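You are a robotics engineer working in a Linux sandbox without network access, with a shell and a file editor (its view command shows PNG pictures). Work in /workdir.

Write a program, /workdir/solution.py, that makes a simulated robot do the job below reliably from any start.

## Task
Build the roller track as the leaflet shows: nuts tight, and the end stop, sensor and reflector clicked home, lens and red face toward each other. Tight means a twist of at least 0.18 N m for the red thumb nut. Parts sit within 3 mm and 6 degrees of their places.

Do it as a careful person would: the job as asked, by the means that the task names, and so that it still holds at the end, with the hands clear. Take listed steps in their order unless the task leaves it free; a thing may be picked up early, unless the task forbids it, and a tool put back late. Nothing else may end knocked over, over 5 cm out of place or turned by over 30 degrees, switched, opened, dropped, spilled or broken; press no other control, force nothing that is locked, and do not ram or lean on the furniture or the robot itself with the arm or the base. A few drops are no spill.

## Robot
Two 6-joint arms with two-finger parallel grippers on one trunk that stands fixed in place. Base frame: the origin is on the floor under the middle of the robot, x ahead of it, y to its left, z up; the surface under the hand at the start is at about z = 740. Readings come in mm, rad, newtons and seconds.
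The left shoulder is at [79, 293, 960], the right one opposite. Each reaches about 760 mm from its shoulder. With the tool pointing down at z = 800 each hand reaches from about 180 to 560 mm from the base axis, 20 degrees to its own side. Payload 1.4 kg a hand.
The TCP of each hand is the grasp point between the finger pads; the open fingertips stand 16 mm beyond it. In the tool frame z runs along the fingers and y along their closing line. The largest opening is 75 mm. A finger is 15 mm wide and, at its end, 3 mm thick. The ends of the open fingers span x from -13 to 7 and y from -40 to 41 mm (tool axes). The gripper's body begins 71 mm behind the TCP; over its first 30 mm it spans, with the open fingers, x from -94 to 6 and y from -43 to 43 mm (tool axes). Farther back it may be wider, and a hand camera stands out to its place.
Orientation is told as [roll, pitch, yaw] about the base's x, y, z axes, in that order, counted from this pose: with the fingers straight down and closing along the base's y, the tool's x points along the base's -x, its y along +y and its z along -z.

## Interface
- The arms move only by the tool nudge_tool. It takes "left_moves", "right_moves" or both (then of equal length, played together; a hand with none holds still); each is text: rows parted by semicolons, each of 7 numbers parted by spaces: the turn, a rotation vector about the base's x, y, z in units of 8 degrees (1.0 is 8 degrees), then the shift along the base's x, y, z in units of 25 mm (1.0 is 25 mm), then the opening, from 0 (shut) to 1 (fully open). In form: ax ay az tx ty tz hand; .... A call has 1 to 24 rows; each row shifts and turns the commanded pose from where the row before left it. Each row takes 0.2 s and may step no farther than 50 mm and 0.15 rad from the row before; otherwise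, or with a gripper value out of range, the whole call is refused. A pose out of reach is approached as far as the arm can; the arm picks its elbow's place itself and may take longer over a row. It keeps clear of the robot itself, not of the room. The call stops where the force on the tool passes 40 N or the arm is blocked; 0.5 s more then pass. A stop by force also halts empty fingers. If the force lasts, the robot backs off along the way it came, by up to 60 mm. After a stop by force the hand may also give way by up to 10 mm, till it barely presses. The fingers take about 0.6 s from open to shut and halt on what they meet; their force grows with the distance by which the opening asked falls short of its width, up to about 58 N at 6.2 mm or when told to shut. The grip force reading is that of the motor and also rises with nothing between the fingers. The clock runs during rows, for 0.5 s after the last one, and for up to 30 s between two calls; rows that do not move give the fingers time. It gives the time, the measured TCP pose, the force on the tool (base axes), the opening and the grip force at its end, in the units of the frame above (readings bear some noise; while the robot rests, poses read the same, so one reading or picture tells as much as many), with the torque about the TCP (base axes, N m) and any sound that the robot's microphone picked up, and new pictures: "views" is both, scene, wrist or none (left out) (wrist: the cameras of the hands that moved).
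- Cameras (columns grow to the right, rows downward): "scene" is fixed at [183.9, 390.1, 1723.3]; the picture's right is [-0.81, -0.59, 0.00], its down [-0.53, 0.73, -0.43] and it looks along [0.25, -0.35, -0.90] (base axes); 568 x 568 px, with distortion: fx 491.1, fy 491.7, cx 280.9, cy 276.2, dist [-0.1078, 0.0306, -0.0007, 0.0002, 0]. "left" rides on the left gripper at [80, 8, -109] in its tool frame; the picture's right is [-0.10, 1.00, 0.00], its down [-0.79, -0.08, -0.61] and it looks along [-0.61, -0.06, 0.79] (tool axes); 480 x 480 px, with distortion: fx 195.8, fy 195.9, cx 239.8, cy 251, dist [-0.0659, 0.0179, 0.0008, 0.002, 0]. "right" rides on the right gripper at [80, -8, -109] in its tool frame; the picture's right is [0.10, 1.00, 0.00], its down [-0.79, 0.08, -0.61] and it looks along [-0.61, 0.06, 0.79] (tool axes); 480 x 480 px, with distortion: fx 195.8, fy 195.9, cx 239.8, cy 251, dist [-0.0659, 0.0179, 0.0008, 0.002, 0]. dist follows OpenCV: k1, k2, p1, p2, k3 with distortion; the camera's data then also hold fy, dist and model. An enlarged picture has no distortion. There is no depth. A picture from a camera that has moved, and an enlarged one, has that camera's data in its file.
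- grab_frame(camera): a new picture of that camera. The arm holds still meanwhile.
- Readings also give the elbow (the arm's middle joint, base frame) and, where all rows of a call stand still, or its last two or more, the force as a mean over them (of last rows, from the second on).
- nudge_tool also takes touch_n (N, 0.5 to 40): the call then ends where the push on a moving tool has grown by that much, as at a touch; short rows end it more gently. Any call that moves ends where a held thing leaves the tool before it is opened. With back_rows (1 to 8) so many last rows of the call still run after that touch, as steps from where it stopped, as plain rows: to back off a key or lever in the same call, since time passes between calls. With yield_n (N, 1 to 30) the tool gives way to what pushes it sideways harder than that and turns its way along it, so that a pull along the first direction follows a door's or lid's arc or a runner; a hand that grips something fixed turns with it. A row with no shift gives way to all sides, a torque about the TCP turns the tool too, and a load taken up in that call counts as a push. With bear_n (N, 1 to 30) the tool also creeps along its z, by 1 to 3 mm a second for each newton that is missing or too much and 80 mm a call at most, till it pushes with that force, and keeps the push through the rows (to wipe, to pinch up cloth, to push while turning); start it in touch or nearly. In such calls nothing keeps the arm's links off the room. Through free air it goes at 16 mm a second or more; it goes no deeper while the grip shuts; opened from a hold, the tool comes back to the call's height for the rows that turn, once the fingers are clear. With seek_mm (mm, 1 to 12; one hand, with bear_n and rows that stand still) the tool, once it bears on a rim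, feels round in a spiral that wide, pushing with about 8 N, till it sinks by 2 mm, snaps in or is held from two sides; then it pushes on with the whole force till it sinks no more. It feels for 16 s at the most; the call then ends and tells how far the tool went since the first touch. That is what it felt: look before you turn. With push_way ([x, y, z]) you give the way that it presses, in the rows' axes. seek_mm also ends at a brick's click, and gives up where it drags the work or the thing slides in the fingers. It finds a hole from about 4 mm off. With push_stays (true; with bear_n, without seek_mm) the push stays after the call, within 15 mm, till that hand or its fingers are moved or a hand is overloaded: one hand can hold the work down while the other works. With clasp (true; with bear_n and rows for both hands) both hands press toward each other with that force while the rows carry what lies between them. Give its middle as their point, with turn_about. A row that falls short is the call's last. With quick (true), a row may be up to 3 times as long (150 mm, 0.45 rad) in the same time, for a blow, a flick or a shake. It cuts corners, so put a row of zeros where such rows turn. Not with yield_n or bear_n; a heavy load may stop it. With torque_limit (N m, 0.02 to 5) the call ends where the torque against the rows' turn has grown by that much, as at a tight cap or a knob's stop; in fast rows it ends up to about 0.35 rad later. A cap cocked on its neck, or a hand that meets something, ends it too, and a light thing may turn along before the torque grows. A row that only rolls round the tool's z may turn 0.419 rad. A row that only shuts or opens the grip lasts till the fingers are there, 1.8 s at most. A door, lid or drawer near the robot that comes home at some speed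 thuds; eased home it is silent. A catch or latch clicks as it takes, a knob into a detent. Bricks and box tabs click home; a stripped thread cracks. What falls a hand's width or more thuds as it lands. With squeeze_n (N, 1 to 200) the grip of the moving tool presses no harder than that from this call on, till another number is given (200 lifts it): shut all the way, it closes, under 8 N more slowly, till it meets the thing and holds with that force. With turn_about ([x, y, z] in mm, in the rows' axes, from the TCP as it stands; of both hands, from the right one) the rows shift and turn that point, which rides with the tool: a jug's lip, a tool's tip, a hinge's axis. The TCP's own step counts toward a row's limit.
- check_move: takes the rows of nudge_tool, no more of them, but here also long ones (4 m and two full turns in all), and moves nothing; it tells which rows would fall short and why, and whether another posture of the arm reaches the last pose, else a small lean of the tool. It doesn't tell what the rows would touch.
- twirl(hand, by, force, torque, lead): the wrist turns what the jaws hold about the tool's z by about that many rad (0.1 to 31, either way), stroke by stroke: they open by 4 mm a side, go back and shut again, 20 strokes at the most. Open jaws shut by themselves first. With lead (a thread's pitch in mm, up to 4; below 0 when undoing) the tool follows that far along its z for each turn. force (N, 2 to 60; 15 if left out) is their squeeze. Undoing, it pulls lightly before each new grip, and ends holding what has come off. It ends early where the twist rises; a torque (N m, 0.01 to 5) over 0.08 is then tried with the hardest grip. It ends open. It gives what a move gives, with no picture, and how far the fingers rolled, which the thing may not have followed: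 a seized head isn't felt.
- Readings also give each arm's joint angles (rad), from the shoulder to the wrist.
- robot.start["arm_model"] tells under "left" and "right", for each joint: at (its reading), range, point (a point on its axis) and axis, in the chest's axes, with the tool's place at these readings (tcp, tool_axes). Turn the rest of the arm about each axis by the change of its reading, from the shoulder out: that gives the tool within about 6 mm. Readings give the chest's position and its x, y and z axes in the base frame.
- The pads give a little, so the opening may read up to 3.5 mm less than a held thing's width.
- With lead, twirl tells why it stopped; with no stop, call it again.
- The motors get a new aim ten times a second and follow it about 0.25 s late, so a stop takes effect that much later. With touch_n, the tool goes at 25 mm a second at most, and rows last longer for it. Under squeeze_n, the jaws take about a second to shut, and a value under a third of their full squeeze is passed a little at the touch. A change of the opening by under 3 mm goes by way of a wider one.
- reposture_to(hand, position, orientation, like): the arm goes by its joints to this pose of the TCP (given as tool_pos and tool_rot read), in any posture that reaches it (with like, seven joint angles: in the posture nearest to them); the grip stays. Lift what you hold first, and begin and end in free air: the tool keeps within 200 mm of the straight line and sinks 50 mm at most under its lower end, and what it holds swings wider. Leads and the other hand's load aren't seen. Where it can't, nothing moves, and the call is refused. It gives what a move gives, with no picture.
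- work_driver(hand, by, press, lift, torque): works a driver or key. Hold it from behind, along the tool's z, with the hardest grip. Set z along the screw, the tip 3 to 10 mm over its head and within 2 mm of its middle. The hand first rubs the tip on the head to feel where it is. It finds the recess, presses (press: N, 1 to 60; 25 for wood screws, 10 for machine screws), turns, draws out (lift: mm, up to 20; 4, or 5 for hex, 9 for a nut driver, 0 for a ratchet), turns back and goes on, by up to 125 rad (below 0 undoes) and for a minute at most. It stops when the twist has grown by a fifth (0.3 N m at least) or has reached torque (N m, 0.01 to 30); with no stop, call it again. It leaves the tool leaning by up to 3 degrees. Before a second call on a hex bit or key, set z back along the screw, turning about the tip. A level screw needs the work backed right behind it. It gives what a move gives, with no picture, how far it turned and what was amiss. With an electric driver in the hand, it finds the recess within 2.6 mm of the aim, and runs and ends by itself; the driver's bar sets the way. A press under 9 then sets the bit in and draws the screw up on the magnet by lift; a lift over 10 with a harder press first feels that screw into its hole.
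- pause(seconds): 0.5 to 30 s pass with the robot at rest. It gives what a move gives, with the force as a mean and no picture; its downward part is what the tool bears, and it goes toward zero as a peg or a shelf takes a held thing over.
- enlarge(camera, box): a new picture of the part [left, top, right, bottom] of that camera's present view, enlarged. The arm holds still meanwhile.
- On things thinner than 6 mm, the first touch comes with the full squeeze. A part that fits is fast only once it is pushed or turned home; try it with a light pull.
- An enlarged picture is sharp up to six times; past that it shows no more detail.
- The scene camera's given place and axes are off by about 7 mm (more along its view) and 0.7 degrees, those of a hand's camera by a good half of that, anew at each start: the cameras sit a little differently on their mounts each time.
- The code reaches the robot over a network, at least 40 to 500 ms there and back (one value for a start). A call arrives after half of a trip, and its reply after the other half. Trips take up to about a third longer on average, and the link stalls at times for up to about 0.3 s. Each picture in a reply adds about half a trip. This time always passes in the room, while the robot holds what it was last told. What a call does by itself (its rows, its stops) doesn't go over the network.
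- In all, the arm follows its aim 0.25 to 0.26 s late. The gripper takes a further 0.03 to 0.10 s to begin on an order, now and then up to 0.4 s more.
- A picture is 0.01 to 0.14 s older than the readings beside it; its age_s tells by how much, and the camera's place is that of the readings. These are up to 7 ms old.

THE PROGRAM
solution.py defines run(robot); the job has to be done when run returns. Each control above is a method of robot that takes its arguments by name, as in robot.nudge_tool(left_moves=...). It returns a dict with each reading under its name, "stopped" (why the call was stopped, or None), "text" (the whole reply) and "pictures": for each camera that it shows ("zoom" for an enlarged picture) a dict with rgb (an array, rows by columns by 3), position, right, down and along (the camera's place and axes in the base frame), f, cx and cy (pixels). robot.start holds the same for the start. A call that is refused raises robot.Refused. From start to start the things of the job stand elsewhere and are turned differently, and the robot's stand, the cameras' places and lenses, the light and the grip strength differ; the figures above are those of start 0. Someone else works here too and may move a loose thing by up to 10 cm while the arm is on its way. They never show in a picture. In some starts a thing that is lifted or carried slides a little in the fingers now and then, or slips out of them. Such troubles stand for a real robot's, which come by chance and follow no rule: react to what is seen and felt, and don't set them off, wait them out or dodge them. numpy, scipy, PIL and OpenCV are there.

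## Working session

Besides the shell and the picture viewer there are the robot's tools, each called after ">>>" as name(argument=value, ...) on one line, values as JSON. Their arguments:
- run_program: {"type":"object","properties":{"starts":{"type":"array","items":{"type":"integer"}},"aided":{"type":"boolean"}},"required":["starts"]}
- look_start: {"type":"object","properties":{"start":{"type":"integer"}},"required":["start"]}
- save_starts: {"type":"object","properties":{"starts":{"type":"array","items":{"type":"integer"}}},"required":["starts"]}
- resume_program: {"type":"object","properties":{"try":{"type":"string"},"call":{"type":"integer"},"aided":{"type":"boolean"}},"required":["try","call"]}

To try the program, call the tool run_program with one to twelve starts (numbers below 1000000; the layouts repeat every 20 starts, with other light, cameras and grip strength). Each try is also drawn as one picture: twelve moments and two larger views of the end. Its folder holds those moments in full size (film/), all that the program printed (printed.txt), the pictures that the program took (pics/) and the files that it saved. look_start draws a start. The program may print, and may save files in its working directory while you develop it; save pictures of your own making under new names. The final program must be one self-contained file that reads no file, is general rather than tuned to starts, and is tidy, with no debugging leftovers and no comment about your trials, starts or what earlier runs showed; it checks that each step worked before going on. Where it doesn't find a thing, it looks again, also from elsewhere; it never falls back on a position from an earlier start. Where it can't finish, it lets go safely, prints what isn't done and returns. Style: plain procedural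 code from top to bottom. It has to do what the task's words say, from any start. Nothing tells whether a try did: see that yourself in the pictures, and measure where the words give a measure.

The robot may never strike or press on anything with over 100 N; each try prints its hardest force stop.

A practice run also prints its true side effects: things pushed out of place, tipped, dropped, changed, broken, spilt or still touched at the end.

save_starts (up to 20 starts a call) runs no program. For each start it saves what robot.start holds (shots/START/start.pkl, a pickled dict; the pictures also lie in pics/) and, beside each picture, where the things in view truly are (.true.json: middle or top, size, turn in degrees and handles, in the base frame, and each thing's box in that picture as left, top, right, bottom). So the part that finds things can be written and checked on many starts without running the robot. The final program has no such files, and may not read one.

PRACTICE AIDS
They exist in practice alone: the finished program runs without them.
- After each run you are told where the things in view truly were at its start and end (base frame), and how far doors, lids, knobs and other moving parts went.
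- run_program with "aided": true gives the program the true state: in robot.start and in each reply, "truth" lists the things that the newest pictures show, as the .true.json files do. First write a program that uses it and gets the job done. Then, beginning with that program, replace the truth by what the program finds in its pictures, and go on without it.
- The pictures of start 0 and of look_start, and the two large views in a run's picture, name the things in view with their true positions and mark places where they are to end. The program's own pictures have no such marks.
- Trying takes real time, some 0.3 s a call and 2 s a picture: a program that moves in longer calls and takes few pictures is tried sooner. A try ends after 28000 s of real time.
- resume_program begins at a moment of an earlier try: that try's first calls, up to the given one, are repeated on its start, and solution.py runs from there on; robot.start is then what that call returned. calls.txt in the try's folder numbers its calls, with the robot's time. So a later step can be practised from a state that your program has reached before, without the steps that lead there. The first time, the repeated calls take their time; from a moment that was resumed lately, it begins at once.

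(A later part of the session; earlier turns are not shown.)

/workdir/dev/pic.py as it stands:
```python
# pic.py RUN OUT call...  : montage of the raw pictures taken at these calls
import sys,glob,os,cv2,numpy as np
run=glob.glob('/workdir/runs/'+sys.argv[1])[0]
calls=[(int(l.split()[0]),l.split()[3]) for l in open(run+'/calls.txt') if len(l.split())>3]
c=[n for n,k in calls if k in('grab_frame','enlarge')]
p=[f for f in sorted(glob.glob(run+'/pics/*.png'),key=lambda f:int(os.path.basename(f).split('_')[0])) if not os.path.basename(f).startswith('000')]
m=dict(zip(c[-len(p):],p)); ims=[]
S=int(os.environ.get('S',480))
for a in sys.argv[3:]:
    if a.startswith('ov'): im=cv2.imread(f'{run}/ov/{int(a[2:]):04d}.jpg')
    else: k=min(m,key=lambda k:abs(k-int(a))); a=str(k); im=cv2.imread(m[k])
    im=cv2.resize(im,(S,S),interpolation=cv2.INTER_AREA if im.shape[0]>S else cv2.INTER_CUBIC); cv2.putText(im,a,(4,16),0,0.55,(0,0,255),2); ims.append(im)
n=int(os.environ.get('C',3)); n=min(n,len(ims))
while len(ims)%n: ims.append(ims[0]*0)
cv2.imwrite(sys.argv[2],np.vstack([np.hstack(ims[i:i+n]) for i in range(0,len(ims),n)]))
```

```bash
cd /workdir && cat src/c_models.py | sed -n 60,224p
```

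```text
    return middle - half, middle + half


def add_hole(model, x, height, radius):
    for a, b in ((height - 1, height + 0.05), (1, -0.05)):
        add_tube(model, (x, 0, a), (x, 0, b), radius, MARK, rings=(1,), sides=False)


# In the plate's frame x runs toward the end stop and y away from the label; z starts at the table.
PLATE_TOP, STUD_TOP, SOCKET_TOP = 12.0, 70.0, 24.5
RAIL_HEIGHT, STRIP_HEIGHT, NUT_HEIGHT, NECK = 34.0, 12.0, 15.0, 51.0
STUD_X, STUD_Y = 125.0, 62.0
NOTCHES = 32.0 * np.arange(-3, 4)
CRADLE_NOTCHES = 36.0 * np.arange(-3, 4)
SOCKET_X, SOCKET_Y, SLOT_X = 64.0, 94.0, 156.0


def plate_model():
    model = new_model()
    add_box(model, both(169.6), both(107.5), (0, PLATE_TOP), GREY, edges='top', side_colour=GREEN)
    add_box(model, (-110.2, 9.8), (-100.7, -82.8), (PLATE_TOP, PLATE_TOP + 0.1), MARK, edges='top')
    add_box(model, both(8.75, SLOT_X), both(29.55), (PLATE_TOP, SOCKET_TOP), BLACK)
    for side in (-1, 1):
        add_box(model, both(10.7, SOCKET_X), both(10.7, side * SOCKET_Y), (PLATE_TOP, SOCKET_TOP), BLACK)
        for x in both(STUD_X):
            add_tube(model, (x, side * STUD_Y, PLATE_TOP), (x, side * STUD_Y, STUD_TOP - 0.7), 2.8, GREY)
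    return model


def rail_model():
    model, top = new_model(), RAIL_HEIGHT
    add_box(model, both(140), both(8), (0, 25), BLUE, edges=None)
    ends = [[(-140, 0), (-140, top)]]
    for x in NOTCHES:
        ends += [[(x - 5, top), (x - 3.1, top - 2.3), (x - 3.1, 25)], [(x + 3.1, 25), (x + 3.1, top - 2.3), (x + 5, top)]]
    ends.append([(140, top), (140, 0)])
    for start, end in zip(ends[::2], ends[1::2]):
        add_hull(model, [(x, y, z) for x, z in start + end for y in both(8)], BLUE)
    profile = sum(ends, [])
    for (x, z), (next_x, next_z) in zip(profile, profile[1:] + profile[:1]):
        add_line(model, (x, -8, z), (x, 8, z))
        for y in both(8):
            add_line(model, (x, y, z), (next_x, y, next_z))
    for x in both(STUD_X):
        add_hole(model, x, top, 3.6)
    return model


def strip_model():
    model = new_model()
    add_box(model, both(140), both(8), (0, STRIP_HEIGHT), YELLOW)
    for x in both(STUD_X):
        add_hole(model, x, STRIP_HEIGHT, 3.7)
    return model


def roller_model(colour):
    model = new_model()
    add_tube(model, (-51.7, 0, 0), (51.7, 0, 0), 9, colour, sides=colour != GREY)    # steel mirrors what is beside it
    for side in (-1, 1):
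        add_tube(model, (side * 51.7, 0, 0), (side * 67, 0, 0), 2.5, GREY, rings=(1,))
    return model


def nut_model():
    model = new_model()
    add_tube(model, (0, 0, 0), (0, 0, 5.2), 7, RED, rings=(0,))
    add_tube(model, (0, 0, 5.2), (0, 0, NUT_HEIGHT), 13, RED)
    add_hole(model, 0, NUT_HEIGHT, 3.2)
    return model


def stop_model():
    model = new_model()
    add_box(model, both(25), both(4), (0, 60), BLACK)
    return model


def sensor_model():
    """The lens looks along +x, and so points the black triangle on top."""
    model = new_model()
    add_box(model, both(5.5), both(5.5), (0, NECK), BLACK)
    add_box(model, both(11.2), both(9.5), (NECK, 77.5), YELLOW)
    add_tube(model, (11.2, 0, 64), (14.2, 0, 64), 5.5, MARK, rings=(1,), sides=False)
    add_hull(model, [(x, y, z) for x, y in ((8, 0), (-6.5, -6.2), (-6.5, 6.2)) for z in (77, 77.6)], BLACK)
    return model


def reflector_model():
    """The red face looks along +x."""
    model = new_model()
    add_box(model, both(5.5), both(5.5), (0, NECK), BLACK)
    add_box(model, (-4.7, 5.3), both(11.4), (NECK, 80), BLACK)
    add_box(model, (5.3, 6), both(10.4), (52, 79.3), RED)
    return model


def cradle_model():
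    model = new_model()
    add_box(model, both(128), both(62), (0, 4), WOOD, edges=None)
    cuts = np.r_[-128, np.add.outer(CRADLE_NOTCHES, both(3.6)).ravel(), 128]
    for ys in ((-62, -56), (56, 62)):
        add_box(model, both(128), ys, (4, 17.5), WOOD, edges=None)
        for xs in zip(cuts[::2], cuts[1::2]):
            add_box(model, xs, ys, (17.5, 23.3), WOOD, edges='top')
    return model


def holder_model():
    model = new_model()
    add_box(model, both(95), both(35), (0, 6), WOOD, edges='top', side_colour=GREEN)
    for xs, ys in ((both(9, 65), both(30)), (both(11, -5), both(11)), (both(11, -70), both(11))):
        add_box(model, xs, ys, (6, 14.4), WOOD, edges='top')
    return model


def table_model(outline):
    model = new_model()
    add_hull(model, [(x, y, z) for x, y in outline for z in (-30, 0)], GREEN)
    return model


@lru_cache(maxsize=32)
def finger_model(opening):
    """The true outline of both fingers, in the tool's frame."""
    model = new_model()
    cuts = ((16, 5.7, -5.3, 0, 2.73), (0, 6.4, -19, 0, 5.03), (-12.6, 7.1, -28.9, 0.5, 6.77), (-45, 7.1, -54.4, 1.5, 20.2))
    for side in (-1, 1):
        rings = [[(x, side * (opening / 2 + y), z) for x, y in ((front, inner), (front, outer), (back, inner), (back, inner + 2))]
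                 for z, front, back, inner, outer in cuts]
        for low, high in zip(rings, rings[1:]):
            add_hull(model, low + high, BLACK)
            for a, b in zip(low[:3], high):
                add_line(model, a, b, 0.27)
        for b in rings[0][1:3]:
            add_line(model, rings[0][0], b, 0.27)
    return model


@lru_cache(maxsize=32)
def gripper_model(opening):
    """All of the hand that can run into things."""
    model = new_model()
    model.update(solids=list(finger_model(opening)['solids']), points=finger_model(opening)['points'])
    for side in (-1, 1):
        add_box(model, (-72, 7), sorted((side * opening / 2, side * (opening / 2 + 20))), (-71, -45), BLACK)
    add_box(model, (-94, 7), both(46), (-101, -71), BLACK)
    add_box(model, (-80, 70), both(30), (-190, -101), BLACK)
    add_box(model, both(15, 80), both(22), both(15, -109), BLACK)
    return model


@lru_cache(maxsize=32)
def hand_model(opening):
    """A generous outline of the hand, which tells what it hides."""
    model = new_model()
    for side in (-1, 1):
        corners = ((8, -1.5, 18.5), (8, 5, 18.5), (-8, -1.5, 18.5), (-8, 5, 18.5), (9, -1.5, -71), (9, 27, -50),
                   (9, 27, -71), (-80, -1.5, -71), (-80, 12, -71))
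        add_hull(model, [(x, side * (opening / 2 + y), z) for x, y, z in corners], HAND)
    add_box(model, (-96, 10), both(56), (-105, -60), HAND, edges=None)
    add_tube(model, (-44, 0, -105), (-44, 0, -200), 36, HAND, rings=(), sides=False)
    return model
```

```bash
cd /workdir && S=480 C=4 python dev/pic.py 035_start70 tmp/a.png ov526 ov527 ov528 ov529 ov530 ov531 ov532 ov533 && S=640 C=3 python dev/pic.py 035_start71 tmp/b.png ov451 ov452 ov453 ov454 ov455 ov456
```

```text
(no output)
```

View /workdir/tmp/a.png

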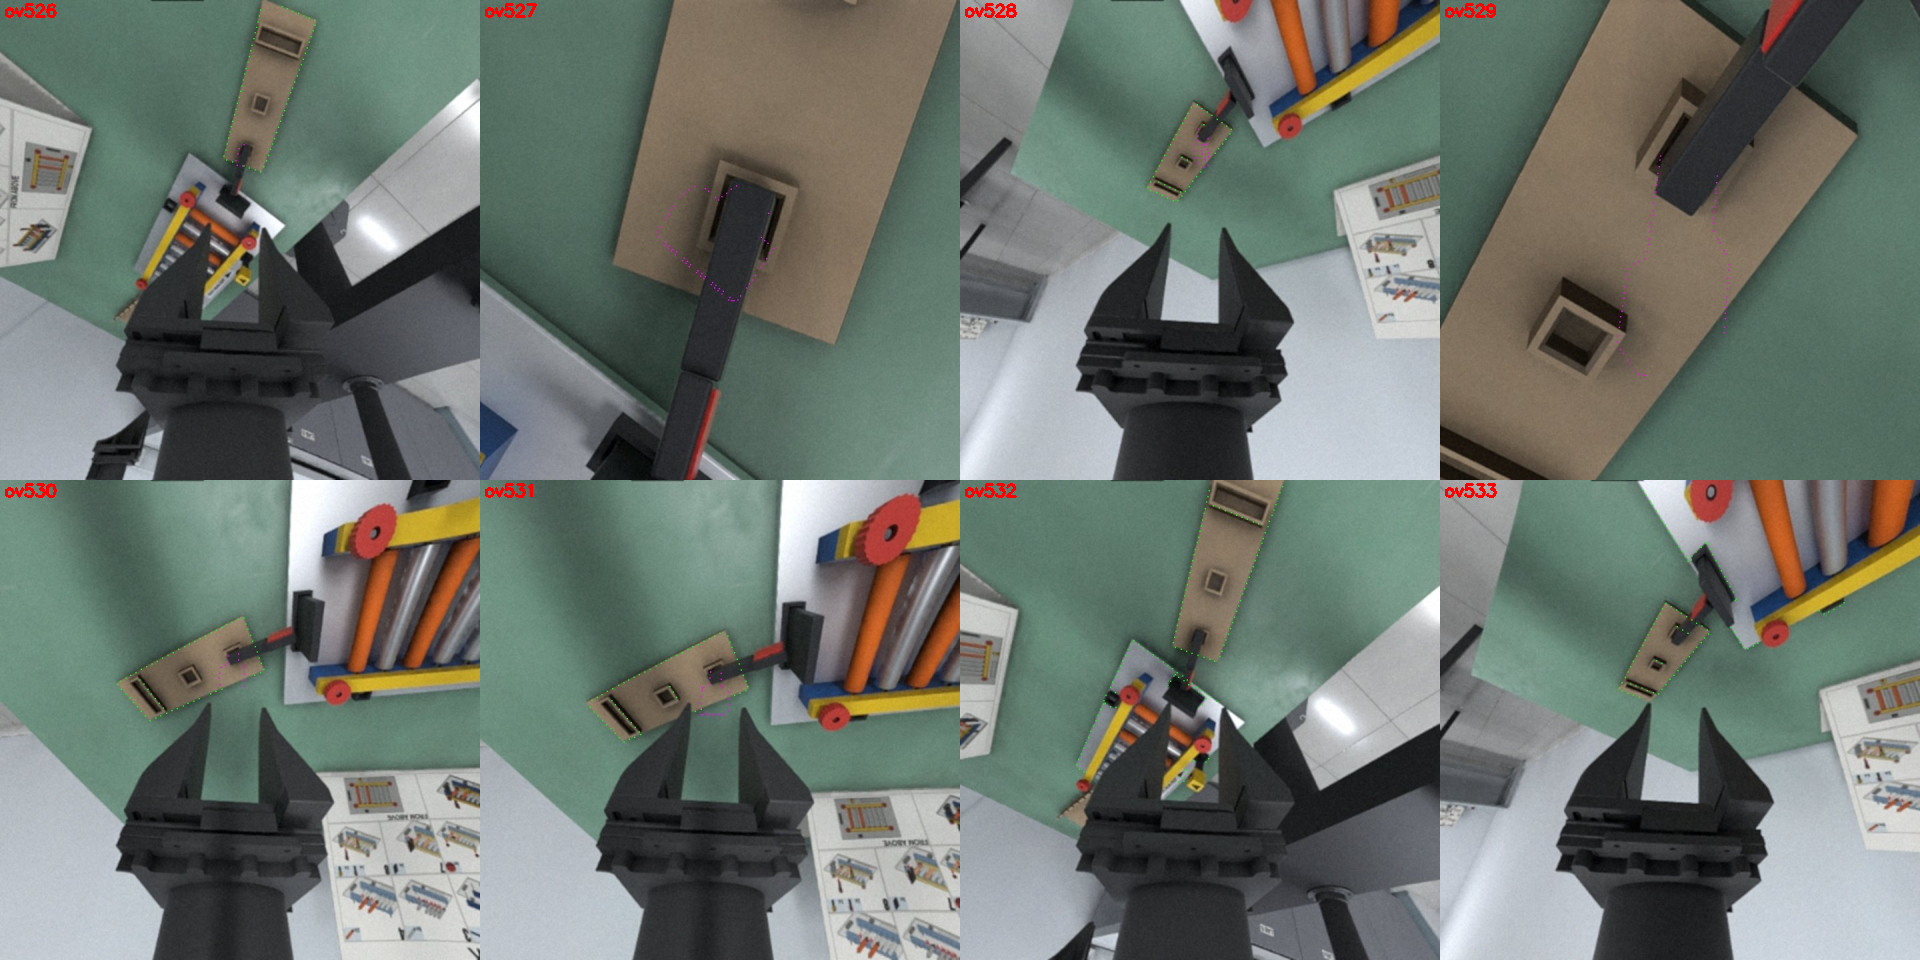

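View /workdir/tmp/b.png

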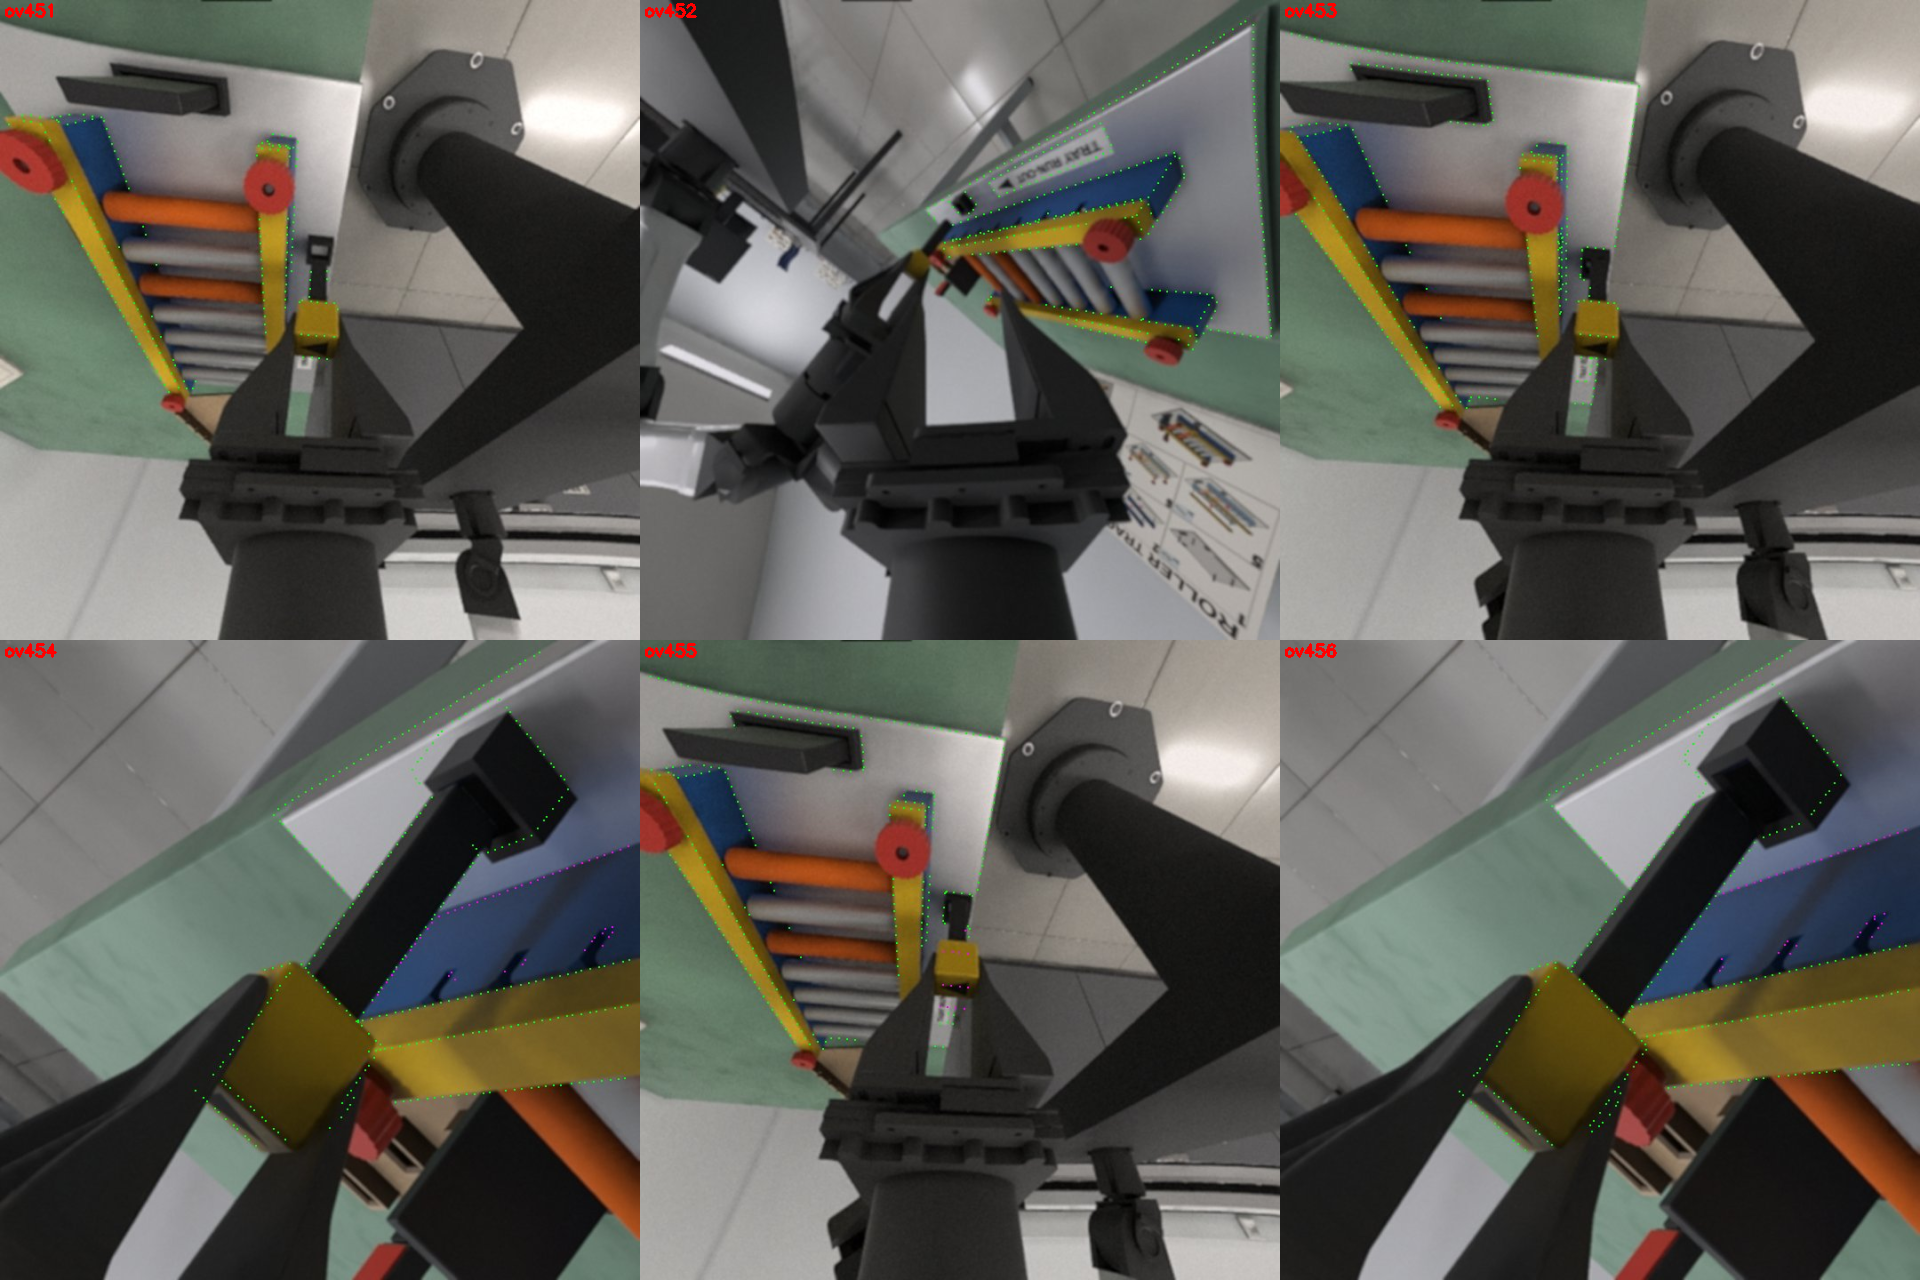

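```bash
cd /workdir && cat src/d_vision.py; sed -n 1,60p src/c_models.py
```

```text
# ---------------------------------------------------------------- pictures

SWELL = 0.3    # by so many pixels blur may make a thing look fatter or thinner


def ramp(x, low, high):
    return np.clip((x - low) / (high - low), 0, 1)


def log_colours(rgb):
    """Greenness, warmth and brightness of each pixel."""
    r, g, b = np.moveaxis(np.log(rgb.astype(np.float32) + 5), -1, 0)
    return g - (r + b) / 2, r - b, (r + g + b) / 3


def colour_cast(picture):
    """The camera's cast, told by the green table that fills much of the picture."""
    green, warm, light = log_colours(cv2.blur(picture['rgb'], (5, 5)))
    table = (green > 0.125) & (green < 0.45) & (np.abs(warm) < 0.5) & (light > 3.9)
    for _ in range(3):
        middle = np.median(green[table]), np.median(warm[table])
        table = (np.abs(green - middle[0]) < 0.06) & (np.abs(warm - middle[1]) < 0.1) & (light > 3.9)
    return middle[0] - 0.195, middle[1] + 0.09


def make_view(picture, cast):
    """A picture with its lens data and a soft map for each colour of the kit."""
    rgb = picture['rgb'].astype(np.float32)
    green, warm, light = log_colours(cv2.GaussianBlur(rgb, (0, 0), 0.8))
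    green, warm = green - cast[0], warm - cast[1]
    maps = np.zeros((HAND + 1,) + green.shape, np.float32)
    maps[GREEN] = ramp(green, 0.06, 0.15) * ramp(warm, -0.75, -0.4) * ramp(warm, 0.6, 0.3)
    table = (maps[GREEN] > 0.9) & (light > 3.8)
    light = light - (np.percentile(light[table], 70) if table.sum() > 3000 else 4.6)
    dull = ramp(np.abs(warm), 0.6, 0.35) * ramp(green, -0.25, -0.15)
    maps[BLACK] = ramp(light, -0.45, -0.9) * dull * ramp(green, 0.22, 0.12)
    maps[GREEN] *= 1 - maps[BLACK]
    maps[BLUE] = ramp(warm, -0.35, -0.9)
    strong = ramp(warm, 0.45, 1.0)
    hue = green / np.maximum(warm, 0.3)
    maps[YELLOW] = strong * ramp(hue, 0.14, 0.26)
    maps[RED] = ramp(warm, 0.3, 0.8) * ramp(hue, -0.08, -0.22)
    maps[ORANGE] = strong * ramp(hue, 0.26, 0.14) * ramp(hue, -0.22, -0.08) * ramp(warm, 0.7, 1.1)
    maps[WOOD] = ramp(warm, 0.12, 0.25) * ramp(warm, 1.0, 0.7) * ramp(np.abs(green - 0.03), 0.16, 0.08)
    maps[GREY] = ramp(np.abs(green), 0.15, 0.06) * ramp(np.abs(warm), 0.35, 0.2) * ramp(light, -0.9, -0.45)
    return {'rgb': rgb, 'maps': maps, 'light': light, 'f': np.array([picture['f'], picture.get('fy', picture['f'])]),
            'centre': np.array([picture['cx'], picture['cy']]), 'dist': np.array(picture.get('dist', np.zeros(5)), float),
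            'size': np.array(green.shape[::-1])}


def distort(xy, dist):
    k1, k2, p1, p2, k3 = dist
    x, y = xy[..., 0], xy[..., 1]
    r2 = x * x + y * y
    gain = 1 + r2 * (k1 + r2 * (k2 + r2 * k3))
    return np.stack([x * gain + 2 * p1 * x * y + p2 * (r2 + 2 * x * x), y * gain + p1 * (r2 + 2 * y * y) + 2 * p2 * x * y], -1)


def project(view, points):
    """Pixels of points that are given in the camera's frame."""
    xy = np.clip(points[..., :2] / np.maximum(points[..., 2:], 1e-3), -3, 3)
    return distort(xy, view['dist']) * view['f'] + view['centre']


def rays(view, pixels):
    seen = (np.asarray(pixels, float) - view['centre']) / view['f']
    xy = seen.copy()
    for _ in range(12 if view['dist'].any() else 0):
        xy = xy + 0.9 * (seen - distort(xy, view['dist']))
    return unit(np.concatenate([xy, np.ones(xy.shape[:-1] + (1,))], -1))


def inside(view, pixels, margin=3):
    return np.all((pixels > margin) & (pixels < view['size'] - 1 - margin), axis=-1)


def lookup(image, pixels):
    pixels = pixels.astype(np.float32)
    return cv2.remap(image, pixels[..., 0], pixels[..., 1], cv2.INTER_LINEAR, borderMode=cv2.BORDER_REPLICATE)


def cast_rays(directions, bodies):
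    """What rays from the camera hit first: distance, colour, surface normal and body number.

    bodies are pairs of a model and its pose in the camera's frame."""
    count = len(directions)
    depth, colour = np.full(count, 1e6), np.full(count, NOTHING)
    normal, owner = np.zeros((count, 3)), np.full(count, -1)
    for number, (model, T) in enumerate(bodies):
        origin, local = inverse(T)[:3, 3], directions @ T[:3, :3]
        for solid in model['solids']:
            to_centre = solid['centre'] - origin
            along = local @ to_centre
            near = np.nonzero((to_centre @ to_centre - along ** 2 < solid['reach'] ** 2) & (along > -solid['reach']))[0]
            if not len(near):
                continue
            d = local[near]
            if 'planes' in solid:
                n, offset = solid['planes'][:, :3], solid['planes'][:, 3]
                slope = d @ n.T
                t = -(n @ origin + offset) / np.where(np.abs(slope) < 1e-9, 1e-9, slope)
                entries = np.where(slope < 0, t, -1e9)
                face = entries.argmax(1)
                enter, leave = entries.max(1), np.where(slope >= 0, t, 1e9).min(1)
                faces, shades = n[face], solid['colours'][face]
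            else:
                axis = solid['axis']
                slope, height = d @ axis, to_centre @ axis
                slope = np.where(np.abs(slope) < 1e-9, 1e-9, slope)
                flat, centre = d - slope[:, None] * axis, to_centre - height * axis
                a, b = np.maximum((flat ** 2).sum(1), 1e-12), flat @ centre
                root = b * b - a * (centre @ centre - solid['radius'] ** 2)
                width = np.sqrt(np.maximum(root, 0)) / a
                cap, wall = height / slope - solid['half'] / np.abs(slope), b / a - width
                enter = np.maximum(cap, wall)
                leave = np.where(root > 0, np.minimum(height / slope + solid['half'] / np.abs(slope), b / a + width), -1)
                faces = np.where((cap > wall)[:, None], -np.sign(slope)[:, None] * axis, unit(flat * wall[:, None] - centre))
                shades = np.full(len(d), solid['colour'])
            hit = (enter < leave) & (enter > 0) & (enter < depth[near])
            rows = near[hit]
            depth[rows], colour[rows], owner[rows] = enter[hit], shades[hit], number
            normal[rows] = faces[hit] @ T[:3, :3].T
    return depth, colour, normal, owner


def edge_samples(view, model, T, others, spacing):
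    """Points on those edges of the model that the camera sees, with the colour on either side and the side that is outside."""
    points, tangents = [model['points']], [model['tangents']]
    eye = inverse(T)[:3, 3]
    for a, b, radius in model['tubes']:
        axis, length = unit(b - a), np.linalg.norm(b - a)
        out = eye - a - ((eye - a) @ axis) * axis
        lean = radius / max(np.linalg.norm(out), radius)
        along = np.arange(0.7, length - 0.5)[:, None]
        for sign in (1, -1):
            points.append(a + along * axis + radius * (lean * unit(out) + sign * np.sqrt(1 - lean ** 2) * np.cross(axis, unit(out))))
            tangents.append(np.tile(axis, (len(along), 1)))
    points, tangents = np.vstack(points), np.vstack(tangents)
    seen = apply(T, points)
    pixels = project(view, seen)
    step = project(view, apply(T, points + 0.1 * tangents)) - pixels
    length = np.where((seen[:, 2] > 10) & inside(view, pixels, 5), 10 * np.linalg.norm(step, axis=1), 0)
    keep = np.nonzero(np.diff(np.floor(np.cumsum(np.minimum(length, spacing)) / spacing), prepend=0) > 0)[0]
    points, tangents, seen, pixels = points[keep], tangents[keep], seen[keep], pixels[keep]
    across = unit(step[keep])[:, ::-1] * [-1, 1]
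    probes = pixels + np.array([-2.5, -0.3, 0.3, 2.5])[:, None, None] * across
    depth, colour, normal, owner = cast_rays(rays(view, probes).reshape(-1, 3), [(model, T)] + others)
    depth, colour, owner = (a.reshape(4, -1) for a in (depth, colour, owner))
    normal = normal.reshape(4, -1, 3)
    distance = np.linalg.norm(seen, axis=1)
    slack = 1.5 + 4 * distance / view['f'][0]
    clear = (depth[1:3].min(0) > distance - slack) & (depth[1:3].max(0) > distance - 0.5 * slack) & (owner[1:3] == 0).any(0)
    clear &= (colour[0] == colour[1]) & (colour[2] == colour[3]) & (colour != HAND).all(0)
    flat = ((normal[0] * normal[1]).sum(1) > 0.5) & ((normal[2] * normal[3]).sum(1) > 0.5)
    crease = flat & (((normal[1] * normal[2]).sum(1) < 0.8) | (np.abs(depth[1] - depth[2]) > 2 * slack))
    good = clear & ((colour[1] != colour[2]) | (crease & (colour[1] != GREEN) & (colour[1] != BLACK)))
    colour = np.where(np.isin(colour[1:3], (MARK, NOTHING)).any(0), MARK, colour[1:3])
    outside = (owner[1] == 0).astype(float) - (owner[2] == 0)
    return points[good], tangents[good], colour[0][good], colour[1][good], outside[good]


def colour_steps(view, places, before, after):
    """How much each place has of the colour before an edge rather than the colour after it."""
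    value = np.zeros(places.shape[:2], np.float32)
    for colours, sign in ((before, 1), (after, -1)):
        for colour in np.unique(colours):
            rows = colours == colour
            value[rows] += sign * lookup(view['maps'][colour], places[rows])
    return value


def find_edges(view, pixels, across, before, after, reach):
    """For each sample the offset (pixels) to the matching edge of the picture, and a weight."""
    span = int(reach) + 5
    offsets = np.arange(-span, span + 0.1, 0.5)
    places = pixels[:, None] + offsets[None, :, None] * across[:, None]
    sideways = 1.2 * across[:, None, ::-1] * [1, -1]
    profile = sum(lookup(view['rgb'], places + k * sideways) for k in (-1, 0, 1)) / 3
    value = colour_steps(view, places, before, after)
    step = sum(np.roll(value, k, 1) - np.roll(value, -k, 1) for k in (2, 4, 6)) / 3
    contrast = np.linalg.norm(np.roll(profile, -3, 1) - np.roll(profile, 3, 1), axis=2)
    same = before == after
    step = np.minimum(step, 1.2) * ramp(contrast, 3, 15) + 0.15 * ramp(contrast, 0, 150) * (step > 0.3)
    step[same] = 0.6 * contrast[same] / (contrast[same] + 12) if reach <= 3 else 0
    step = np.where(np.abs(offsets) <= reach, step * (1 - 0.35 * (offsets / reach) ** 2), 0)
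    best, rows = step.argmax(1), np.arange(len(pixels))
    strength = step[rows, best]
    for _ in range(2):
        window = np.clip(best[:, None] + np.arange(-5, 6), 0, len(offsets) - 1)
        local = profile[rows[:, None], window] ** 2.6    # blur is even in linear light
        slope = (np.diff(local, axis=1) * unit(local[:, -1] - local[:, 0])[:, None]).sum(2)
        slope = np.maximum(slope - 0.3 * slope.max(1, keepdims=True), 0) + 1e-6
        found = offsets[best] + (slope * np.arange(-2.25, 2.3, 0.5)).sum(1) / slope.sum(1)
        best = np.clip(np.round((found + span) * 2).astype(int), 0, len(offsets) - 1)
    return found, ramp(strength, 0.2, 0.6) * np.where(same, 0.5, 1) * inside(view, pixels + found[:, None] * across)


def edge_rows(view, T, points, tangents):
    """Pixels and normals of edge samples, and how a nudge of the body moves each along its normal."""
    seen = apply(T, points)
    pixels = project(view, seen)
    slopes = np.stack([project(view, seen + 0.01 * axis) - pixels for axis in np.eye(3)], -1) / 0.01
    across = unit(np.einsum('nij,nj->ni', slopes, tangents @ T[:3, :3].T))[:, ::-1] * [-1, 1]
    linear = np.einsum('ni,nij->nj', across, slopes)
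    return pixels, across, np.hstack([linear, np.cross(seen - T[:3, 3], linear)])


def best_slide(view, pixels, across, before, after, reach):
    """The shift in the picture that best lays the model's outline on the colours."""
    rows = np.nonzero(before != after)[0]
    rows = rows[::max(1, len(rows) // 150)]
    stride = max(1.5, reach / 16)
    grid = np.mgrid[-16:17, -16:17].reshape(2, -1).T * stride
    grid = grid[np.linalg.norm(grid, axis=1) <= reach]
    score = 0
    for sign in (-1, 1):
        places = (pixels[rows] + sign * (1.5 + stride) * across[rows])[:, None] + grid
        score = score - sign * (colour_steps(view, places, before[rows], after[rows]) * inside(view, places, 0)).mean(0)
    return grid[np.argmax(score * (1 - 0.3 * (grid ** 2).sum(1) / reach ** 2))]


def fit_model(view, model, guess, spread, others):
    """Fits a model's pose in the camera's frame, from a guess with the covariance spread.

    Gives the pose, the information that the picture alone holds about it, the middle and the number of the
    samples on the outline, the share of them that was found, that share for the worst way of moving,
    and which samples of holes and marks were found."""
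    T, prior = guess, np.linalg.inv(spread)
    spacing = np.clip(len(model['points']) * view['f'][0] / np.linalg.norm(T[:3, 3]) / 150, 2.5, 4)
    failed = {'pose': guess, 'information': np.zeros((6, 6)), 'middle': guess[:3, 3], 'count': 0, 'share': 0.0, 'support': 0.0, 'marks': []}
    points, tangents, before, after, outside = edge_samples(view, model, T, others, spacing)
    if (before != after).sum() < 8:
        return failed
    pixels, across, J = edge_rows(view, T, points, tangents)
    doubt = 2.5 * np.sqrt(np.mean(np.einsum('ni,ij,nj->n', J, spread, J)))
    if doubt > 5:
        slide = best_slide(view, pixels, across, before, after, min(1.3 * doubt, 130))
        weight = 20 / len(J) / max(1.5, doubt / 12) ** 2
        T = nudged(T, np.linalg.solve(weight * J.T @ J + prior, weight * J.T @ (across @ slide)))
    for reach in [r for r in (24, 16, 11, 8) if r < 0.6 * doubt] + [6, 4, 3, 2.5, 2]:
        if reach not in (4, 2.5):
            points, tangents, before, after, outside = edge_samples(view, model, T, others, spacing)
        if (before != after).sum() < 8:
            return failed
        pixels, across, J = edge_rows(view, T, points, tangents)
        found, weight = find_edges(view, pixels, across, before, after, reach)
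        noise = max(0.35, reach / 6)
        base = weight * min(spacing / 8, 60 / max(weight.sum(), 1)) / noise ** 2
        miss = found
        for width in (3, 2, 1.5, 1, 1):
            w = base / (1 + (miss / (1.5 * noise * width)) ** 2) ** 2
            swell = w * outside / (w @ outside ** 2 + 1 / SWELL ** 2)
            weighed = J * w[:, None] - np.outer(swell, (w * outside) @ J)
            H = weighed.T @ J
            d = np.linalg.solve(H + prior, weighed.T @ found + prior @ gap(guess, T))
            miss = found - J @ d - outside * (swell @ (found - J @ d))
        T = nudged(T, d)
    outline = before != after
    matched = (weight > 0.3) & (np.abs(miss) < 1.2)
    told = outline | (before == MARK)
    floor = 3 * np.diag(np.repeat((J ** 2).mean(0).reshape(2, 3).sum(1), 3))
    support = eigh(J[told & matched].T @ J[told & matched] + floor, J[told].T @ J[told] + floor, eigvals_only=True)[0]
    return {'pose': T, 'information': H, 'middle': apply(T, points).mean(0), 'count': int(outline.sum()),
            'share': matched[outline].mean(), 'support': support, 'marks': matched[before == MARK]}


# ---------------------------------------------------------------- models of the things

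MARK, GREEN, GREY, BLACK, BLUE, YELLOW, RED, ORANGE, WOOD, NOTHING, HAND = range(11)


def new_model():
    return {'solids': [], 'points': np.zeros((0, 3)), 'tangents': np.zeros((0, 3)), 'tubes': [], 'colours': set()}


def add_line(model, a, b, margin=0.7):
    a, b = np.array(a, float), np.array(b, float)
    length = np.linalg.norm(b - a)
    along = np.linspace(margin, length - margin, max(int(length - 2 * margin) + 1, 1))
    model['points'] = np.vstack([model['points'], a + along[:, None] * (b - a) / length])
    model['tangents'] = np.vstack([model['tangents'], np.tile((b - a) / length, (len(along), 1))])


def add_ring(model, centre, axis, radius):
    u = unit(np.cross(axis, [0.3, 0.5, 0.8]))
    v = np.cross(axis, u)
    angle = np.linspace(0, 2 * np.pi, int(max(24, 6 * radius)), endpoint=False)[:, None]
    model['points'] = np.vstack([model['points'], centre + radius * (np.cos(angle) * u + np.sin(angle) * v)])
    model['tangents'] = np.vstack([model['tangents'], np.cos(angle) * v - np.sin(angle) * u])


def add_hull(model, corners, colour, side_colour=None):
    corners = np.array(corners, float)
    planes = np.unique(np.round(ConvexHull(corners).equations, 5), axis=0)
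    colours = np.where(np.abs(planes[:, 2]) < 0.5, side_colour or colour, colour)
    centre = corners.mean(0)
    model['colours'].add(colour)
    model['solids'].append({'planes': planes, 'colours': colours, 'centre': centre, 'corners': corners,
                            'reach': np.linalg.norm(corners - centre, axis=1).max()})


def add_box(model, xs, ys, zs, colour, edges='all', side_colour=None):
    add_hull(model, [(x, y, z) for x in xs for y in ys for z in zs], colour, side_colour)
    ring = [(xs[0], ys[0]), (xs[1], ys[0]), (xs[1], ys[1]), (xs[0], ys[1])]
    for a, b in zip(ring, ring[1:] + ring[:1]):
        if edges:
            add_line(model, (*a, zs[1]), (*b, zs[1]))
        if edges == 'all':
            add_line(model, (*a, zs[0]), (*b, zs[0]))
            add_line(model, (*a, zs[0]), (*a, zs[1]))


def add_tube(model, a, b, radius, colour, rings=(0, 1), sides=True):
    a, b = np.array(a, float), np.array(b, float)
    axis, half = unit(b - a), np.linalg.norm(b - a) / 2
    model['colours'].add(colour)
    model['solids'].append({'axis': axis, 'half': half, 'radius': radius, 'colour': colour, 'centre': (a + b) / 2,
                            'corners': np.array([a, b]), 'reach': np.hypot(half, radius)})
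    for end in rings:
        add_ring(model, (a, b)[end], axis, radius)
    if sides:
        model['tubes'].append((a, b, radius))


def both(half, middle=0.0):
    return middle - half, middle + half
```

```bash
cd /workdir && grep -E "fit (holder|reflector|stop) " runs/035_start70/log.txt | awk '{print $1,$2,$4,$5,$7,$9,$11}' | column -c 200 | head -30; grep -n -E "CHECKPOINT|take|park|drag|rake" runs/035_start70/log.txt | cut -c1-110 | sed "s/{.*}//" | head -80
```

```text
129:  21   25.0 CHECKPOINT surveyed resume at 19
166:  46   58.3 CHECKPOINT plate resume at 44
167:  46   58.3 take left rail 1 {'pitch': 20, 'width': 25.8, 'opening': 28.400000000000002, 'loose': 28.40000
179:  55   74.4 park rail 1 [570.0, 360.0, 740.8] 75.0 [0.0, 0.0, 1.0]
190:  63   86.9 take left rail 1 {'pitch': 30, 'width': 16, 'opening': 28, 'loose': 28, 'final': True, 'cost':
208:  77  111.7 CHECKPOINT rail 1 held resume at 76
252:  99  129.2 CHECKPOINT rail 1 fitted resume at 98
253:  99  129.2 take left rail 2 {'pitch': 35, 'width': 25.8, 'opening': 28.400000000000002, 'loose': 28.40000
270: 113  152.4 park rail 2 [570.0, 360.0, 741.36] 75.0 [0.0, 0.0, 1.0]
282: 122  166.4 take left rail 2 {'pitch': 10, 'width': 16, 'opening': 28, 'loose': 28, 'final': True, 'cost':
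324: 150  228.2 CHECKPOINT rail 2 held resume at 149
397: 177  253.4 CHECKPOINT rail 2 fitted resume at 176
398: 177  253.4 take left steel 2 {'pitch': 10, 'width': 18, 'opening': 25.0, 'loose': 22.5, 'final': True, 'c
425: 193  284.5 CHECKPOINT steel 2 held resume at 192
485: 214  303.8 CHECKPOINT steel 2 fitted resume at 212
486: 214  303.8 take left steel 4 {'pitch': 10, 'width': 18, 'opening': 25.0, 'loose': 22.5, 'final': True, 'c
517: 234  340.3 CHECKPOINT steel 4 held resume at 233
562: 248  353.1 CHECKPOINT steel 4 fitted resume at 246
563: 248  353.1 take left steel 3 {'pitch': 10, 'width': 18, 'opening': 25.0, 'loose': 22.5, 'final': True, 'c
595: 269  390.1 CHECKPOINT steel 3 held resume at 268
643: 286  405.5 CHECKPOINT steel 3 fitted resume at 284
644: 286  405.5 take left steel 5 {'pitch': 0, 'width': 18, 'opening': 25.0, 'loose': 22.5, 'final': True, 'co
670: 302  438.2 CHECKPOINT steel 5 held resume at 301
716: 317  451.1 CHECKPOINT steel 5 fitted resume at 315
717: 317  451.1 take left steel 1 {'pitch': 0, 'width': 18, 'opening': 25.0, 'loose': 22.5, 'final': True, 'co
747: 338  492.1 CHECKPOINT steel 1 held resume at 337
803: 355  506.7 CHECKPOINT steel 1 fitted resume at 353
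804: 355  506.7 take left orange 1 {'pitch': 20, 'width': 18, 'opening': 25.0, 'loose': 22.5, 'final': True, '
832: 373  541.8 CHECKPOINT orange 1 held resume at 372
885: 390  558.1 CHECKPOINT orange 1 fitted resume at 389
886: 390  558.1 take left orange 2 {'pitch': 10, 'width': 18, 'opening': 25.0, 'loose': 22.5, 'final': True, '
914: 407  594.0 CHECKPOINT orange 2 held resume at 406
968: 425  611.4 CHECKPOINT orange 2 fitted resume at 424
969: 425  611.4 take right strip 1 {'pitch': 0, 'width': 16, 'opening': 28, 'loose': 28, 'final': True, 'cost'
981: 435  636.2 park strip 1 [490.0, -540.0, 739.91] 180.0 [0.0, 0.0, 1.0]
994: 444  650.3 drag right strip 2 [631.22, -358.98, 739.85] [-1.0, 0.05, 0.0] 40 14.0 1.02
1007: 456  670.0 dragged strip 2 35.24912761808372 [590.51, -358.35, 739.86] 86.77693623240664
1008: 456  670.0 take right strip 2 {'pitch': 0, 'width': 16, 'opening': 25, 'loose': 28, 'final': True, 'cost
1024: 470  694.6 park strip 2 [430.0, -360.0, 739.89] 105.00000000000001 [0.0, 0.0, 1.0]
1037: 479  708.6 take right strip 2 {'pitch': 30, 'width': 16, 'opening': 28, 'loose': 28, 'final': False, 'co
1048: 487  720.0 drag right nut 4 [790.58, -318.29, 739.94] [-0.5, 0.87, -0.0] 45.0 29.88223337452448 0.86
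1116: 527  794.4 dragged nut 4 39.47675838410084 [771.92, -284.38, 739.86] -0.005391967936701923
1117: 527  794.4 park strip 2 [670.0, -180.0, 739.9] -149.99999999999997 [0.0, 0.0, 1.0]
1130: 535  809.1 take right nut 3 {'pitch': 47, 'width': 25.4, 'opening': 37.4, 'loose': 37.4, 'final': False,
1146: 548  829.0 park nut 3 [610.0, -140.0, 740.03] 59.99999999999999 [0.0, 0.0, 1.0]
1159: 556  841.9 take right strip 1 {'pitch': 45, 'width': 16, 'opening': 28, 'loose': 28, 'final': False, 'co
1170: 564  855.4 drag right nut 4 [771.77, -284.31, 740.16] [-0.67, 0.74, -0.0] 80.0 45.394183312306346 0.61
1233: 598  943.3 dragged nut 4 70.98460298301976 [722.08, -229.81, 740.7] -0.009633355250923143
1234: 598  943.3 park strip 1 [450.0, -400.0, 740.76] 105.00000000000001 [0.0, 0.0, 1.0]
1248: 607  962.5 take right strip 1 {'pitch': 30, 'width': 16, 'opening': 28, 'loose': 28, 'final': True, 'cos
1292: 634 1019.7 CHECKPOINT strip 1 held resume at 633
1358: 656 1041.7 CHECKPOINT strip 1 fitted resume at 655
1359: 656 1041.7 take right strip 2 {'pitch': 30, 'width': 16, 'opening': 28, 'loose': 28, 'final': True, 'cos
1384: 670 1066.7 CHECKPOINT strip 2 held resume at 669
1462: 693 1089.4 CHECKPOINT strip 2 fitted resume at 692
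1463: 693 1089.4 take right nut 1 {'pitch': 0, 'width': 25.4, 'opening': 37.4, 'loose': 37.4, 'final': True, '
1478: 706 1114.9 park nut 1 [378.93, -26.36, 798.7] 59.45285069304512 [-0.0, 0.0, 1.0]
1501: 715 1127.8 take left nut 1 {'pitch': 0, 'width': 25.4, 'opening': 37.4, 'loose': 37.4, 'final': True, 'c
1528: 730 1156.4 CHECKPOINT nut 1 held resume at 729
1584: 744 1168.1 CHECKPOINT nut 1 on resume at 743
1712: 814 1296.3 CHECKPOINT nut 1 fitted resume at 813
1713: 814 1296.3 take right nut 3 {'pitch': 30, 'width': 25.4, 'opening': 37.4, 'loose': 37.4, 'final': True, 
1746: 835 1330.5 CHECKPOINT nut 3 held resume at 834
1820: 854 1349.1 CHECKPOINT nut 3 on resume at 853
1959: 931 1482.8 CHECKPOINT nut 3 fitted resume at 930
1960: 931 1482.8 take right nut 2 {'pitch': 0, 'width': 25.4, 'opening': 37.4, 'loose': 37.4, 'final': True, '
1991: 950 1517.5 CHECKPOINT nut 2 held resume at 949
2031: 960 1526.9 CHECKPOINT nut 2 on resume at 959
2163:1033 1659.5 CHECKPOINT nut 2 fitted resume at 1032
2164:1033 1659.5 take right nut 4 {'pitch': 47, 'width': 25.4, 'opening': 37.4, 'loose': 37.4, 'final': False,
2176:1042 1678.8 park nut 4 [570.0, -280.0, 740.32] 0.0 [0.0, 0.0, 1.0]
2191:1051 1693.1 take right nut 4 {'pitch': 15, 'width': 25.4, 'opening': 37.4, 'loose': 37.4, 'final': True, 
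2221:1068 1716.7 CHECKPOINT nut 4 held resume at 1067
2279:1084 1731.2 CHECKPOINT nut 4 on resume at 1083
2405:1151 1851.9 CHECKPOINT nut 4 fitted resume at 1150
2406:1151 1851.9 take right stop {'pitch': 10, 'width': 8, 'opening': 22.0, 'loose': 22, 'final': True, 'cost'
2437:1167 1877.2 CHECKPOINT stop held resume at 1166
2513:1188 1895.5 CHECKPOINT stop fitted resume at 1187
2536:1201 1931.4 take right sensor {'pitch': 10, 'width': 22.8, 'opening': 36.8, 'loose': 36.8, 'final': True,
2562:1215 1954.9 CHECKPOINT sensor held resume at 1214bash: column: command not found
```

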